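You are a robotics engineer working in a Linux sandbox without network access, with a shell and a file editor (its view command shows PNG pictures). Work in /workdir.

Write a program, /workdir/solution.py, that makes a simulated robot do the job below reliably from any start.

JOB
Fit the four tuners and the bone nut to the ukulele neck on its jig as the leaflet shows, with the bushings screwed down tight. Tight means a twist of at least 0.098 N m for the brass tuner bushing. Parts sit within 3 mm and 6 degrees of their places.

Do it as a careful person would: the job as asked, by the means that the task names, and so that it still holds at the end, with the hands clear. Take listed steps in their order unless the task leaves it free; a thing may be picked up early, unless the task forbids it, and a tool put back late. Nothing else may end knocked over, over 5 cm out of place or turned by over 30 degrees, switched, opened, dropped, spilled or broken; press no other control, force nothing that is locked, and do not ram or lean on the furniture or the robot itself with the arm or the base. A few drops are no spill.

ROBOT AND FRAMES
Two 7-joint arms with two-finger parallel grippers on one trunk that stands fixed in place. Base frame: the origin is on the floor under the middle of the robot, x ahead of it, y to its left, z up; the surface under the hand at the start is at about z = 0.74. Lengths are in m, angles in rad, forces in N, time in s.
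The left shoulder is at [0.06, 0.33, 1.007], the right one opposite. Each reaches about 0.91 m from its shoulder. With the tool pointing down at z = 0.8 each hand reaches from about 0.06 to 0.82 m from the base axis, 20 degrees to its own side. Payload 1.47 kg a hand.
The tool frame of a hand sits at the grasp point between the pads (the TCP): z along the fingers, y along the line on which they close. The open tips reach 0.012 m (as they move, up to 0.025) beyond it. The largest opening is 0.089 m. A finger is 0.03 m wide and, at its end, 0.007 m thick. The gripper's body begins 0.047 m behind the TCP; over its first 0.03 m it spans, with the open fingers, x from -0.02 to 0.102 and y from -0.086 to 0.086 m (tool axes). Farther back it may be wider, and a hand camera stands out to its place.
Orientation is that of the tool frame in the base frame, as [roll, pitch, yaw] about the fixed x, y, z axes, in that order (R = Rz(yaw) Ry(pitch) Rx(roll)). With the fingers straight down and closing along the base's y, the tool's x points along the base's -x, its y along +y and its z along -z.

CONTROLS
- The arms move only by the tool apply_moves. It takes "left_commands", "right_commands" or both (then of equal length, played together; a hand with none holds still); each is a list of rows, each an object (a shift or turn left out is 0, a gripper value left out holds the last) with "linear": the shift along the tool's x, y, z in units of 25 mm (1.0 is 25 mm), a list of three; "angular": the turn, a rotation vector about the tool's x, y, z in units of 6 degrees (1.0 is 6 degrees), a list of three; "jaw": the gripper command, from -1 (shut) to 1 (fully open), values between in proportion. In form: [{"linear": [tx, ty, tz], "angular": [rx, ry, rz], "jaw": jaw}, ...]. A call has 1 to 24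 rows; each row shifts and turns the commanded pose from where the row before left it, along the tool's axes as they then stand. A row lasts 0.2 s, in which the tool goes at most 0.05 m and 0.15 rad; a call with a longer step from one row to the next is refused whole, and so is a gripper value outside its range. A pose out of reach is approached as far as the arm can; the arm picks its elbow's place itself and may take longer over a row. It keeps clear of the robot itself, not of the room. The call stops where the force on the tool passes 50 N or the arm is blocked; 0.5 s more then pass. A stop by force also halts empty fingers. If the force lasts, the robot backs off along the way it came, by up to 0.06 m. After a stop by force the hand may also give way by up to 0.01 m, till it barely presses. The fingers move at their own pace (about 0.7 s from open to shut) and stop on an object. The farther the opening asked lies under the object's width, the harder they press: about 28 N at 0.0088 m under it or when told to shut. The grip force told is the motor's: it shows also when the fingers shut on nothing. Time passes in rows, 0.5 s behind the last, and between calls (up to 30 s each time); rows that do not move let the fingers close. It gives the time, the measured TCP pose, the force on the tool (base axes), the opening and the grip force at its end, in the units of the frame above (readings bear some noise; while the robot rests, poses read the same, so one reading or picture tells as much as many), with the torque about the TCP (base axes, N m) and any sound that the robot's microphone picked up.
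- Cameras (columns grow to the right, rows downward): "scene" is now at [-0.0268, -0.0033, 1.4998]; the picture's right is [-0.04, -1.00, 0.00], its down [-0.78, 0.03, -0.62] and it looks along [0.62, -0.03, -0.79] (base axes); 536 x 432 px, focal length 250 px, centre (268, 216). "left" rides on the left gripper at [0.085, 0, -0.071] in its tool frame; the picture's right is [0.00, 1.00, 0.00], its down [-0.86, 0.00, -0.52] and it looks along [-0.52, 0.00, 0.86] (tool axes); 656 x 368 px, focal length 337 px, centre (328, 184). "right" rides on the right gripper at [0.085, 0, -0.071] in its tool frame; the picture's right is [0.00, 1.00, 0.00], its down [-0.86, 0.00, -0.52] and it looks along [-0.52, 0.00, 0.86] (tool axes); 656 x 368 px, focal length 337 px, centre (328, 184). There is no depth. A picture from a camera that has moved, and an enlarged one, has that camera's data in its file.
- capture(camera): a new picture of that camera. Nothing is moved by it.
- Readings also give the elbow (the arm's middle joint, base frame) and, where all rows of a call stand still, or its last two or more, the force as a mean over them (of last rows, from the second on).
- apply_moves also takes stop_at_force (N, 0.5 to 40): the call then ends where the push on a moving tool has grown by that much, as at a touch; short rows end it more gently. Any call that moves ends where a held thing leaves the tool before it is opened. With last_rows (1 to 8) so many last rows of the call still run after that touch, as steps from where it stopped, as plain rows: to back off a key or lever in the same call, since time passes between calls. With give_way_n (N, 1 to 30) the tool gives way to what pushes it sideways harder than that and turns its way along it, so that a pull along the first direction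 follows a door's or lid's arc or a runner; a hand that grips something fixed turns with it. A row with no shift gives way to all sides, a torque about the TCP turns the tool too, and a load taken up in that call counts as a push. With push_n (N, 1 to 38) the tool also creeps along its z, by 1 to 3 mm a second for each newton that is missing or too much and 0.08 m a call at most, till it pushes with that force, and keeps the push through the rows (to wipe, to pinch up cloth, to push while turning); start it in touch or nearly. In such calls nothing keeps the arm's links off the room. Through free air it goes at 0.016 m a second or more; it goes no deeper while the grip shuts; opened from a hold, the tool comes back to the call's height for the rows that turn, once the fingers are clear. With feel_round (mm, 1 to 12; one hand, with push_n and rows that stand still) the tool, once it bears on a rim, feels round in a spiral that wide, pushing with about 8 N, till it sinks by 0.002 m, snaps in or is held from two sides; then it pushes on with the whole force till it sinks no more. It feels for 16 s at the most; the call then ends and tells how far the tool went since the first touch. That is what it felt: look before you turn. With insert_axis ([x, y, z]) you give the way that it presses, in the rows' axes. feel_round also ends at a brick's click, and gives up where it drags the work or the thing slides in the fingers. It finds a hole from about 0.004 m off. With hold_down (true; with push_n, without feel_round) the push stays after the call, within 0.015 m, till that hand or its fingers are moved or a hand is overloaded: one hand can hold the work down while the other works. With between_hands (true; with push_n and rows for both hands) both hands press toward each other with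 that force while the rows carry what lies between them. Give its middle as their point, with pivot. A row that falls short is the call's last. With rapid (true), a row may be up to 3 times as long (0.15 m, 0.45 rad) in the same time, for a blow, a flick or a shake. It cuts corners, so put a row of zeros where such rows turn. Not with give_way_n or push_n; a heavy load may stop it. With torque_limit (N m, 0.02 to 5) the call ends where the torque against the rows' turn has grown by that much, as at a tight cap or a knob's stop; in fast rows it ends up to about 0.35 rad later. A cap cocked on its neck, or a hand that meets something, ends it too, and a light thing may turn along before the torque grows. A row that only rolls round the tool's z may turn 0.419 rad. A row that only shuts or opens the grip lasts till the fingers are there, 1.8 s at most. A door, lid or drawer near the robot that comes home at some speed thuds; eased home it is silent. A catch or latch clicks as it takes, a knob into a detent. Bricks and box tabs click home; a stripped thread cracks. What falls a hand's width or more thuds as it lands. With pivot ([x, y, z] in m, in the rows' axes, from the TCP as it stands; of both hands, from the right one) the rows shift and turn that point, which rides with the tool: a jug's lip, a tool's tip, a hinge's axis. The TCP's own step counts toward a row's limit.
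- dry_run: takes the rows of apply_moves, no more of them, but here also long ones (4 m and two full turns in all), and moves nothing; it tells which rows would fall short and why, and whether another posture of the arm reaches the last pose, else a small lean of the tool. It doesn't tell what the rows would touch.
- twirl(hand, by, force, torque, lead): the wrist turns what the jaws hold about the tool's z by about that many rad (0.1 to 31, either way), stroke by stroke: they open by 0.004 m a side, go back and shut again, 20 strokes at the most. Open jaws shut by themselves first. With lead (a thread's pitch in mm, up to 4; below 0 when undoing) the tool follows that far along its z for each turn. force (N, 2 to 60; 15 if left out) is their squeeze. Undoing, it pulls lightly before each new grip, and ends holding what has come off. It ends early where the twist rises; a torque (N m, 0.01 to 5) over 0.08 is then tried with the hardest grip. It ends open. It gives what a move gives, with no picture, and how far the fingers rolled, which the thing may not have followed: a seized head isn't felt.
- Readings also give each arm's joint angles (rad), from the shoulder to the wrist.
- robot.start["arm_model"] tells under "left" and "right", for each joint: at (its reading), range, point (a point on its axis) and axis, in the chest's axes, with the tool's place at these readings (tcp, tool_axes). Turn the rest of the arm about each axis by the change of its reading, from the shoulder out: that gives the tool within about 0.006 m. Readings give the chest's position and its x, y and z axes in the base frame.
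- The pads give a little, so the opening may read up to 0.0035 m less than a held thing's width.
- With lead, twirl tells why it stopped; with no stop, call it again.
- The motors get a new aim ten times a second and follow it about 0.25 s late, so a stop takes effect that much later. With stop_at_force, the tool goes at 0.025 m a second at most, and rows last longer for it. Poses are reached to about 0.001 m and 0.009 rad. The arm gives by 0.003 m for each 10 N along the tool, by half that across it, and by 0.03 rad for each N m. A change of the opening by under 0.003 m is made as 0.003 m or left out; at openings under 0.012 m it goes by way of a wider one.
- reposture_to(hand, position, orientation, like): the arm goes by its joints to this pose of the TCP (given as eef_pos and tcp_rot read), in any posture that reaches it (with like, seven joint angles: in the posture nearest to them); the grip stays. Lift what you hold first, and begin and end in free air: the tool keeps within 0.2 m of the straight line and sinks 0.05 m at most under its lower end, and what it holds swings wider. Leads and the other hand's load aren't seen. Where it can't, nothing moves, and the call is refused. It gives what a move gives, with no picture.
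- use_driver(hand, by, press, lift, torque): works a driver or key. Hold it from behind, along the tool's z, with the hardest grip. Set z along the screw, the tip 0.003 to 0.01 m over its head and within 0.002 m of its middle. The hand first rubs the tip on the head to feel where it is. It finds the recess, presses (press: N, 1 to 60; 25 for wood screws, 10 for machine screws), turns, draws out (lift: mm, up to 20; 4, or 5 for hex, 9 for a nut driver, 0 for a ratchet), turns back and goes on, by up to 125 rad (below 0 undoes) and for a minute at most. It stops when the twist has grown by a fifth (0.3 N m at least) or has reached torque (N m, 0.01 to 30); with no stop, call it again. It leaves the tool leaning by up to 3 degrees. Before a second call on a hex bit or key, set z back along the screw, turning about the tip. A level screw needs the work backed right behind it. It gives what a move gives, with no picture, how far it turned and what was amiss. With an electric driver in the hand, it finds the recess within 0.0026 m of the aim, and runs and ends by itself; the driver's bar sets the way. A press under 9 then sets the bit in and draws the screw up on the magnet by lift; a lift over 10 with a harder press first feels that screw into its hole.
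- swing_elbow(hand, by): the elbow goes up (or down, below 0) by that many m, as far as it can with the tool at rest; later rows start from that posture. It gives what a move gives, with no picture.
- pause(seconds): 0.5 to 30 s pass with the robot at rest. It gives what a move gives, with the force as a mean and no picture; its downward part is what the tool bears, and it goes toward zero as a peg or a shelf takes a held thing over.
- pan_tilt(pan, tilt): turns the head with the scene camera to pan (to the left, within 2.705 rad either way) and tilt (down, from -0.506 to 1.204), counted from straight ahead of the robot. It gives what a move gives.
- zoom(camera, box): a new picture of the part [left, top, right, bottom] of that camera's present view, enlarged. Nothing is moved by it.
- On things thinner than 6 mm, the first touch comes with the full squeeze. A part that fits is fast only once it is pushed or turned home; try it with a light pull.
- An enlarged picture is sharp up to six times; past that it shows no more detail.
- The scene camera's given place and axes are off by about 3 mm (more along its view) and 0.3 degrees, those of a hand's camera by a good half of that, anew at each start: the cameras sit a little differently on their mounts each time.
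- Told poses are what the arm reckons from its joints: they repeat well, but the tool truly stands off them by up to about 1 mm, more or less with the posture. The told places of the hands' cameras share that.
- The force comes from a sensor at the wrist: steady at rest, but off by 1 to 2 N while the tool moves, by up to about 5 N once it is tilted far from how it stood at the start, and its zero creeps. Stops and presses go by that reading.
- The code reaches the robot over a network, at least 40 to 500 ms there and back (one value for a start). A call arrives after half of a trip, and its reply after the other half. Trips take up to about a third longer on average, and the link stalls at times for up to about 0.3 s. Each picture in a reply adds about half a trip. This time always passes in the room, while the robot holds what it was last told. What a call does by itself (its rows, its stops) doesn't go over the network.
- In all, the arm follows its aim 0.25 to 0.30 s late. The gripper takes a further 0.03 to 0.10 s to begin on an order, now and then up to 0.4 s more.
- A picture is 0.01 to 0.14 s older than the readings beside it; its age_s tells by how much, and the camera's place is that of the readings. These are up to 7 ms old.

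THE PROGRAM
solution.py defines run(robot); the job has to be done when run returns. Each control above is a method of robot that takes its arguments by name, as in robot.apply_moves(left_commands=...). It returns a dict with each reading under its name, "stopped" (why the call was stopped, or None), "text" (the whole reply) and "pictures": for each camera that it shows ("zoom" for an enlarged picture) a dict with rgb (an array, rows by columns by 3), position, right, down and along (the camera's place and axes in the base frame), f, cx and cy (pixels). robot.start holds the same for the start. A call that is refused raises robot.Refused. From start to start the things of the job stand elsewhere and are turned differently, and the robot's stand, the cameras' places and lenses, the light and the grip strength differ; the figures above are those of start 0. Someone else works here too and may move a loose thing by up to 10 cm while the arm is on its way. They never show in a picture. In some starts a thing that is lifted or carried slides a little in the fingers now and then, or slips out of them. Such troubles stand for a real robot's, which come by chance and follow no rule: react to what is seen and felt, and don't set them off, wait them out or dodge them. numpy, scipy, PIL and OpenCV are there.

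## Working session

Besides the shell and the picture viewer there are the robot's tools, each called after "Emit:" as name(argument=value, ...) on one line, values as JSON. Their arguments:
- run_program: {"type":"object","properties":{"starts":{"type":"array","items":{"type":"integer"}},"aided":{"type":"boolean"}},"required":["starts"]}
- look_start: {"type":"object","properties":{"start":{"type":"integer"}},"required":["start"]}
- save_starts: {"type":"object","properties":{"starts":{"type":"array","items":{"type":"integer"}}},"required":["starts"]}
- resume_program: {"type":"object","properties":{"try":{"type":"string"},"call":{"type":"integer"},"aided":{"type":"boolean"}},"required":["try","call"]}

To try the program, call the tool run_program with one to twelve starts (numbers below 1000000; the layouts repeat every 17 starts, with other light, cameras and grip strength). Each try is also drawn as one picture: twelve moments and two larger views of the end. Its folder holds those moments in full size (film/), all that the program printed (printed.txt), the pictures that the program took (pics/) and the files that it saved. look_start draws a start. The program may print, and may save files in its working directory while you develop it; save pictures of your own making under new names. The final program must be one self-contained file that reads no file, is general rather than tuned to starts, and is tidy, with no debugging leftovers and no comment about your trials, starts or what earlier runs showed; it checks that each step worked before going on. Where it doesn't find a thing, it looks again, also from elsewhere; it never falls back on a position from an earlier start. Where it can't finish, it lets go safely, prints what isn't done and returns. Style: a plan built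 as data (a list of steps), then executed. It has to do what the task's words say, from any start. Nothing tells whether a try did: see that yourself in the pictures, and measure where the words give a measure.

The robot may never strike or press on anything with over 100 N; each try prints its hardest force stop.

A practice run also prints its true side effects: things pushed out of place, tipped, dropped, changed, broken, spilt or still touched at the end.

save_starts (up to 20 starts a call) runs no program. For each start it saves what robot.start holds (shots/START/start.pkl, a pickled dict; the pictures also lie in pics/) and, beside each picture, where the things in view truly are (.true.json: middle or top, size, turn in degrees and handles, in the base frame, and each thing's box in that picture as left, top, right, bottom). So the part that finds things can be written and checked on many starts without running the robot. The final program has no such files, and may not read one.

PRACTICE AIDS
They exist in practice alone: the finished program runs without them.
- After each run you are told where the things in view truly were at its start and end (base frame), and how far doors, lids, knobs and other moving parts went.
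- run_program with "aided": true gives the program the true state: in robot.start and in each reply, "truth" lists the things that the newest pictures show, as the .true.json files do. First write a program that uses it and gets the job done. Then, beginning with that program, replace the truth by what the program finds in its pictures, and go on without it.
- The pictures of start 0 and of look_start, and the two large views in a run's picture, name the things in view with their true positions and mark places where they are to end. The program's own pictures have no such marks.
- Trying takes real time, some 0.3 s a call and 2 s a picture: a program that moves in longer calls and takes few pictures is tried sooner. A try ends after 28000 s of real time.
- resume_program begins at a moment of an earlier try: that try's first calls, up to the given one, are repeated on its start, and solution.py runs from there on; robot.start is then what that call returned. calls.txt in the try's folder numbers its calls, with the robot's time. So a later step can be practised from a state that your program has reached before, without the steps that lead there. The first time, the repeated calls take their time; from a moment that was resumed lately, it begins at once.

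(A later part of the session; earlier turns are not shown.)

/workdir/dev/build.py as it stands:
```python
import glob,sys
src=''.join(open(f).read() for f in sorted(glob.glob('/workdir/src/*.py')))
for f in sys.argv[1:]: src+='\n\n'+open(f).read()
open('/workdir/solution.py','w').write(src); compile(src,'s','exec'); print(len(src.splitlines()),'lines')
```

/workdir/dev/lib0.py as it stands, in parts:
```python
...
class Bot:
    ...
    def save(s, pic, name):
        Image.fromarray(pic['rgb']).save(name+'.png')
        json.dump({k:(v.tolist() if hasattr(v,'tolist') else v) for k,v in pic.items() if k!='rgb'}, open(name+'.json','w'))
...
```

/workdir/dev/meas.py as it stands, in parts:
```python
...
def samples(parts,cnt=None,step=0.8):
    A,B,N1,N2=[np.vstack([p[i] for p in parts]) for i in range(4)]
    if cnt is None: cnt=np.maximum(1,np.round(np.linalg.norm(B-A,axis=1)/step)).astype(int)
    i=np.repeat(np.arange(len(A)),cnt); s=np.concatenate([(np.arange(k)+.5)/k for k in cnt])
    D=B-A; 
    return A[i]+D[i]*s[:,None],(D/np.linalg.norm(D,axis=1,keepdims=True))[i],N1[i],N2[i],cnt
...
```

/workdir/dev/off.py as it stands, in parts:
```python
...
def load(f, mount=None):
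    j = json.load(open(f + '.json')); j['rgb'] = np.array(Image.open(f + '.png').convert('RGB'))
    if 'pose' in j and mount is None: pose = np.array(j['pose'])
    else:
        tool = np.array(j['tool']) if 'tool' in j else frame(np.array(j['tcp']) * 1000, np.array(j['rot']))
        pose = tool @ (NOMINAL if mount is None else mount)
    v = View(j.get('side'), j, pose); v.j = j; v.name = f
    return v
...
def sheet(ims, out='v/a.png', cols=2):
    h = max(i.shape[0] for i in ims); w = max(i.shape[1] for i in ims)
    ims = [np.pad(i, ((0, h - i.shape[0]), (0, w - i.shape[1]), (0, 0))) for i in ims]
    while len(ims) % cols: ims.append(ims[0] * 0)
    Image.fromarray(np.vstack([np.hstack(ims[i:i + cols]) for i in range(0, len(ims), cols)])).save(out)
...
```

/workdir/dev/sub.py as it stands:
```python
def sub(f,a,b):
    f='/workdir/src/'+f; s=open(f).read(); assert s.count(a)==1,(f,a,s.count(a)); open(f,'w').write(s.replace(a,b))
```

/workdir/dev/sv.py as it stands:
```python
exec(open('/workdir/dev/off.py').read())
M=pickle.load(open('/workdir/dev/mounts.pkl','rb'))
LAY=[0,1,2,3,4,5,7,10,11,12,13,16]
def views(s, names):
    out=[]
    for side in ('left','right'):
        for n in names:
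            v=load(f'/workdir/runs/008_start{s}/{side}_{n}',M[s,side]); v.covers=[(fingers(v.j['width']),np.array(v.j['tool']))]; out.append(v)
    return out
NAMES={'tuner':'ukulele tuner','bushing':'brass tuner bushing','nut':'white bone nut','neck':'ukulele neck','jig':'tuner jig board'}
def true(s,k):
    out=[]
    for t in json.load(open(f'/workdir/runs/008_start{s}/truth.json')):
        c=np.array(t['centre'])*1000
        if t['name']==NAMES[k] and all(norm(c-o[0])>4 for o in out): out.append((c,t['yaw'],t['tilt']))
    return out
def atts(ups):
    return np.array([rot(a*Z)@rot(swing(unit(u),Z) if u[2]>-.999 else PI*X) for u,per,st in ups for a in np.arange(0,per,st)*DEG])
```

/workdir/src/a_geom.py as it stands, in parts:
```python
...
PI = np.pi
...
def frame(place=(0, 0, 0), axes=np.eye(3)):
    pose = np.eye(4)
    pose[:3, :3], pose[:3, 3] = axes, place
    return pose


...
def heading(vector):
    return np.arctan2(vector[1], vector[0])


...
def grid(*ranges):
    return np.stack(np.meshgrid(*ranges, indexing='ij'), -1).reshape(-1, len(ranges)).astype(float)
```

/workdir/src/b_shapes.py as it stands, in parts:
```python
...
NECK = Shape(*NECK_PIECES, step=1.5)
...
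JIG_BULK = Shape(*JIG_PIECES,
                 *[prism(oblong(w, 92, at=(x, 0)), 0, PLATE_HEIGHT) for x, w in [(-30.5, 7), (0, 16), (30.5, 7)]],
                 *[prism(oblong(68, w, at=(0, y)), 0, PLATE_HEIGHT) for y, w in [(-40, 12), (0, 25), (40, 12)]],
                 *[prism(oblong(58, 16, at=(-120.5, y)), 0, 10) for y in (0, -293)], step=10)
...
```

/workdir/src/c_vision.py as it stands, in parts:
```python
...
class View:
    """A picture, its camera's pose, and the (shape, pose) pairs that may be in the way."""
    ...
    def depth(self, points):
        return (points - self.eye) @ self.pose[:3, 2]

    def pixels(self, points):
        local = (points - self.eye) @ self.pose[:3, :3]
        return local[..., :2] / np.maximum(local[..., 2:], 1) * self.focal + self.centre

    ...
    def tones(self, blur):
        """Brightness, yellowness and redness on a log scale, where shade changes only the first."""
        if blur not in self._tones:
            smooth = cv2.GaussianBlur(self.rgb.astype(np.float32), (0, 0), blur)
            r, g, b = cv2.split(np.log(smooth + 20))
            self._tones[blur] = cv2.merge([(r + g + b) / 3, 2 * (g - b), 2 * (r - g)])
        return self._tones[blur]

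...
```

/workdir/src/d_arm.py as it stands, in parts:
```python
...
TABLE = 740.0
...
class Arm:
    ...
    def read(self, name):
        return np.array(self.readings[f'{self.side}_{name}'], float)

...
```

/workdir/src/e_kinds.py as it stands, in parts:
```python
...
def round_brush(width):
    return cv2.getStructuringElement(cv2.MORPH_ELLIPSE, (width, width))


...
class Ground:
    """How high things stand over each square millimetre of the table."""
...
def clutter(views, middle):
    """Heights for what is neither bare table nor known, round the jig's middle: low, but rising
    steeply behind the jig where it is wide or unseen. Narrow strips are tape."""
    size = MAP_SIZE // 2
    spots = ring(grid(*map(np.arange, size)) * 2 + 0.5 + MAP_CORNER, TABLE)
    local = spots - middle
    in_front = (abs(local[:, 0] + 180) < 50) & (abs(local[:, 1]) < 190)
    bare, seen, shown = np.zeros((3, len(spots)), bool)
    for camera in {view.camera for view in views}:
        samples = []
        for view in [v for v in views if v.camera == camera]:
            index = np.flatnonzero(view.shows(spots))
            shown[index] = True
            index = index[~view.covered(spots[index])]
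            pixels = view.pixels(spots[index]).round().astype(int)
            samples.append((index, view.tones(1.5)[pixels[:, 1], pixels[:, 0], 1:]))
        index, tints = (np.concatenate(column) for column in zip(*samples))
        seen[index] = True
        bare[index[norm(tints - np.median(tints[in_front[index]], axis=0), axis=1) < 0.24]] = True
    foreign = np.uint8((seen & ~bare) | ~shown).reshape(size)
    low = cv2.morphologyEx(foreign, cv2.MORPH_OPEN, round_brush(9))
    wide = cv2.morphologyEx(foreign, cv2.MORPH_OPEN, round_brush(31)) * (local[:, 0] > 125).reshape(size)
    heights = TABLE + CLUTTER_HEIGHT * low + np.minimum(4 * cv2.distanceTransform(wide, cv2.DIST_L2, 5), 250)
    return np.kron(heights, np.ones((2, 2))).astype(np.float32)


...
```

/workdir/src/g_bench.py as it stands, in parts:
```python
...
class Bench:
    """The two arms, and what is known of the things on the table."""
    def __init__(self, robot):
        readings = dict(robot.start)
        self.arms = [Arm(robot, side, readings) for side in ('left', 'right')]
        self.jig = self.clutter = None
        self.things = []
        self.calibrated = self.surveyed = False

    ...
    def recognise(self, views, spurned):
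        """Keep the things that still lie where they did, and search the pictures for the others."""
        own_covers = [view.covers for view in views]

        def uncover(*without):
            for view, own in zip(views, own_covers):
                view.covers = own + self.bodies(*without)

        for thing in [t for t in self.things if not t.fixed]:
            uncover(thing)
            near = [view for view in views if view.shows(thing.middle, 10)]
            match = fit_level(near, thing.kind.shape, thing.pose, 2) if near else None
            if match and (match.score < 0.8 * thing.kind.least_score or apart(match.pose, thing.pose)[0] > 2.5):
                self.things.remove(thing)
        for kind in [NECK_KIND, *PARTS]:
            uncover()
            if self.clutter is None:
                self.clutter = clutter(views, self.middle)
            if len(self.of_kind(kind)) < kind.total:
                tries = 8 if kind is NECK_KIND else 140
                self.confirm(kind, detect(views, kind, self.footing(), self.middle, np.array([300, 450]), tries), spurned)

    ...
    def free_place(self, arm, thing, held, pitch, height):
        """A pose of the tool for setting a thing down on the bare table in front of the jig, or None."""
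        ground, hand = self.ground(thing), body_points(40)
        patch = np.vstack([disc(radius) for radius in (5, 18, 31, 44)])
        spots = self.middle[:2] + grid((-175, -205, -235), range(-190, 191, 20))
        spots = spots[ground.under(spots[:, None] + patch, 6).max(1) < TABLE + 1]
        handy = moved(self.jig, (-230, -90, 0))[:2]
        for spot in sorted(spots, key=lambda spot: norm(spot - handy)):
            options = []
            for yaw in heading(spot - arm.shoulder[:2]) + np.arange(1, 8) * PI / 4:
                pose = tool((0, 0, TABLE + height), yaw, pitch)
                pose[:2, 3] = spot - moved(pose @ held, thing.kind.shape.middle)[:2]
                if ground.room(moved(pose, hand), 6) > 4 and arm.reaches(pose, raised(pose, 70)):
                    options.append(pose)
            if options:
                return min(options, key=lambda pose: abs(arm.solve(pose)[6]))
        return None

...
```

View /workdir/v/a.png

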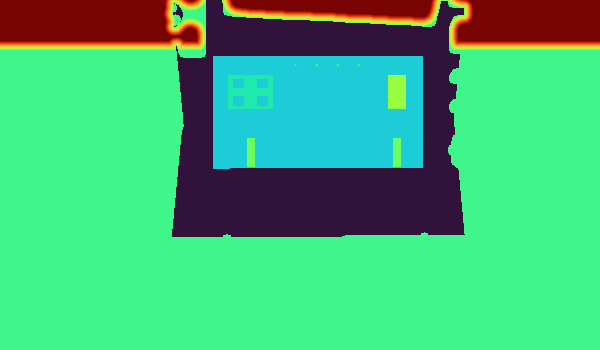

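```bash
cd /workdir; python3 - <<'E'
exec(open('/workdir/dev/sub.py').read())
sub('g_bench.py',"for yaw in heading(spot - arm.shoulder[:2]) + np.arange(1, 8) * PI / 4:","for yaw in heading(self.jig[:3, 0]) + np.arange(12) * PI / 6:")
sub('g_bench.py',"grid((-175, -205, -235), range(-190, 191, 20))","grid((-175, -190, -205, -235), range(-190, 191, 20))")
E
V=1 python3 dev/k1.py 13 | grep " nut\|Done" | cut -c1-200;  python3 dev/build.py dev/dbg.py
```

```text
   r nut [ 702. -177.  743.] tilt 89 cost 45.9 w 36 o 44 lean 0 off 6 bite 3.3 then 0 -> [381.  57. 766.] -120 [ 0.9  0.4  0.   2.1  0.   0.6 -0.2]
   r nut [384.  63. 743.] tilt 90 cost 35.7 w 10.8 o 19 lean 0 off -0 bite 1.8 then 0 -> [384.  63. 766.] -120 [ 0.9  0.4  0.   2.1  0.   0.6 -0.2]
   r nut [384.  63. 743.] tilt 90 cost 35.7 w 10.8 o 19 lean 0 off -0 bite 1.8 then 0 -> [384.  63. 766.] -120 [ 0.9  0.4  0.   2.1  0.   0.6 -0.2]
   r nut [384.  63. 743.] tilt 90 cost 35.7 w 10.8 o 19 lean 0 off 0 bite 1.8 then 0 -> [384.  63. 766.] -120 [ 0.9  0.4  0.   2.1  0.   0.6 -0.2]
   r nut [384.  63. 743.] tilt 90 cost 35.7 w 10.8 o 19 lean 0 off 0 bite 1.8 then 0 -> [384.  63. 766.] -120 [ 0.9  0.4  0.   2.1  0.   0.6 -0.2]
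   r nut [384.  63. 743.] tilt 90 cost 35.7 w 10.8 o 19 lean 0 off -0 bite 1.8 then 0 -> [384.  63. 766.] -120 [ 0.9  0.4  0.   2.1  0.   0.6 -0.2]stand the nut in its slot: the nut could not be taken
Not done: stand the nut in its slot; look the work over
1821 lines
```

```bash
cd /workdir; python3 - <<'E'
exec(open('/workdir/dev/sub.py').read())
sub('g_bench.py',"""        self.jig = self.clutter = None
""","""        scene = robot.start['pictures']['scene']
        axes = np.c_[scene['right'], scene['down'], scene['along']]
        self.overview = View('scene', scene, frame(np.multiply(scene['position'], 1000), axes))
        self.jig = self.clutter = None
""")
sub('g_bench.py',"clutter(views, self.middle)","clutter([self.overview, *views], self.middle)")
E
cat > dev/k3.py <<'E'
exec(open('/workdir/dev/sv.py').read())
class R: pass
ims=[]
for s in LAY:
    V=views(s,[f's{i}' for i in range(6)]); c=true(s,'jig')[0][0]; J,h,ts=pickle.load(open(f'dev/lay{s}.pkl','rb'))
    r=R(); r.start=pickle.load(open(f'shots/{s}/start.pkl','rb')); b=Bench(r)
    for v in V: v.covers+=[(JIG_BULK,J),(NECK,ts[0][1])]
    b.overview.covers=[(JIG_BULK,J),(NECK,ts[0][1])]
    h=clutter([b.overview]+V,c); pickle.dump((J,h,ts),open(f'dev/lay{s}.pkl','wb'))
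    g=Ground([(JIG_BULK,J)],h)
    ims.append(cv2.applyColorMap(np.uint8(np.clip((g.heights[:900:4,100:1300:4][::-1,::-1]-TABLE)*4,0,255)),cv2.COLORMAP_TURBO)[...,::-1])
sheet(ims,cols=4)
E
python3 dev/k3.py
```

```text
(no output)
```

View /workdir/v/a.png

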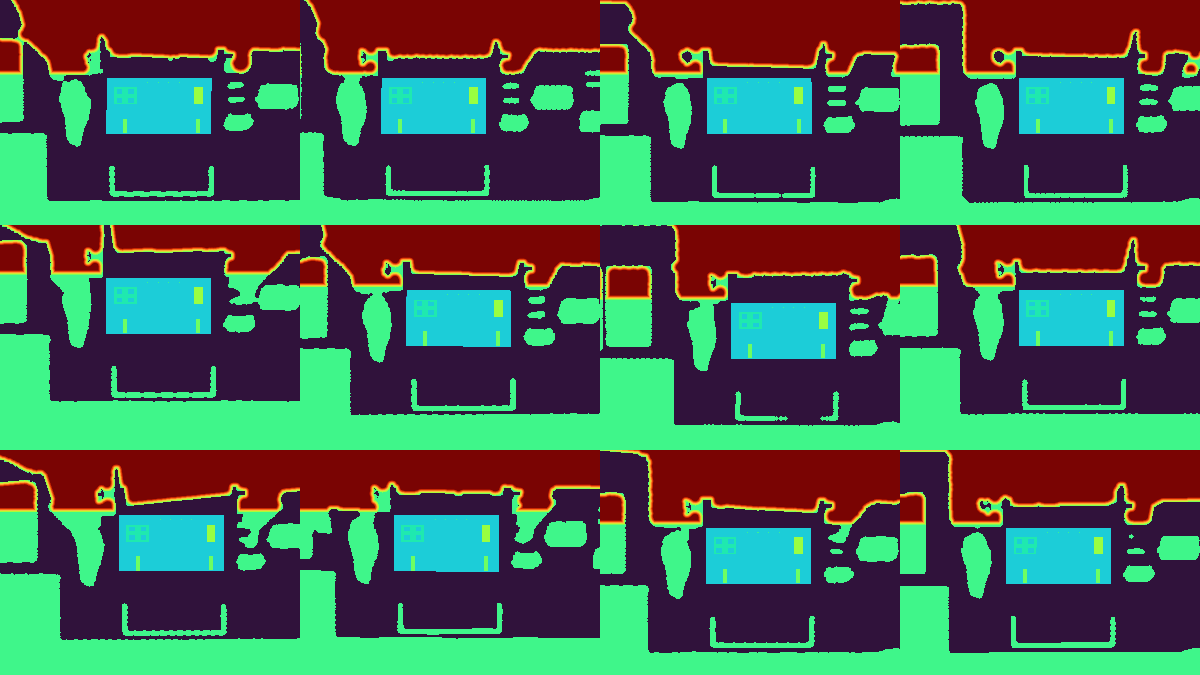

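```bash
cd /workdir; python3 - <<'E'
exec(open('/workdir/dev/sub.py').read())
sub('e_kinds.py',"""            samples.append((index, view.tones(1.5)[pixels[:, 1], pixels[:, 0], 1:]))""",
"""            blur = np.clip(0.7 * view.focal / abs(view.depth(middle)), 0.3, 1.5)
            samples.append((index, view.tones(blur)[pixels[:, 1], pixels[:, 0], 1:]))""")
E
python3 dev/k3.py; python3 -c "
from PIL import Image; im=Image.open('/workdir/v/a.png'); im.resize((800,450)).save('/workdir/v/a.png')"
export OMP_NUM_THREADS=1 OPENBLAS_NUM_THREADS=1
(python3 dev/k1.py 0 1 2 3 4 5 > /tmp/a1 2>&1 &  python3 dev/k1.py 7 10 11 12 13 16 > /tmp/a2 2>&1; wait); cat /tmp/a1 /tmp/a2 | grep -o "^---.*\|Done.*\|Not done.*\| nut .*" | cut -c1-130
```

```text
--- 0 scan 12 
Done: tuners, neck, bushings and nut are fitted.
--- 1 scan 12 
Done: tuners, neck, bushings and nut are fitted.
--- 2 scan 12 
 nut [698.  73. 745.] tilt 0 cost 14.0 w 36 o 44 lean 0 off 10 bite 5.5 then 0Done: tuners, neck, bushings and nut are fitted.
--- 3 scan 12 Done: tuners, neck, bushings and nut are fitted.
--- 4 scan 12 
Done: tuners, neck, bushings and nut are fitted.
--- 5 scan 12 
 nut [ 706. -205.  758.] tilt 54 cost 6.4 w 6 o 14 lean 37 off 0 bite 4.0 then -15Done: tuners, neck, bushings and nut are fitted.
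--- 7 scan 12 
 nut [ 647. -314.  754.] tilt 33 cost 4.1 w 6 o 14 lean 36 off 0 bite 5.5 then 0Done: tuners, neck, bushings and nut are fitted.
--- 10 scan 12 
 nut [ 578. -261.  755.] tilt 38 cost 4.3 w 6 o 14 lean 36 off -0 bite 5.5 then 0Done: tuners, neck, bushings and nut are fitted.
--- 11 scan 12 Done: tuners, neck, bushings and nut are fitted.
--- 12 scan 12 
Done: tuners, neck, bushings and nut are fitted.
--- 13 scan 12 
 nut [ 702. -177.  743.] tilt 89 cost 45.9 w 36 o 44 lean 0 off 6 bite 3.3 then 0
 nut [384.  63. 743.] tilt 90 cost 14.1 w 36 o 44 lean 0 off -10 bite 1.0 then 70Done: tuners, neck, bushings and nut are fitted.
--- 16 scan 12 
Done: tuners, neck, bushings and nut are fitted.
```

View /workdir/v/a.png

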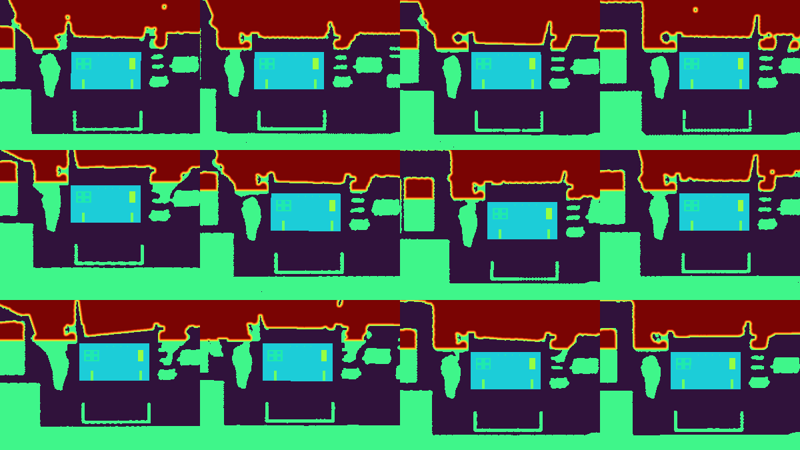

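```bash
cd /workdir; python3 - <<'E'
exec(open('/workdir/dev/sub.py').read())
sub('e_kinds.py',"""    wide = cv2.morphologyEx(foreign, cv2.MORPH_OPEN, round_brush(31)) * (local[:, 0] > 125).reshape(size)
""","""    whole = cv2.morphologyEx(foreign, cv2.MORPH_CLOSE, round_brush(7))
    wide = cv2.morphologyEx(whole, cv2.MORPH_OPEN, round_brush(31)) * (local[:, 0] > 125).reshape(size)
""")
E
python3 dev/k3.py; python3 dev/k1.py 2 | tail -2 | cut -c1-150; python3 dev/build.py dev/dbg.py
```

```text
   l nut [698.  73. 745.] tilt 0 cost 14.0 w 36 o 44 lean 0 off 10 bite 5.5 then 0Done: tuners, neck, bushings and nut are fitted.
    437 calls 101 pics 17 takes 43 s
1826 lines
```

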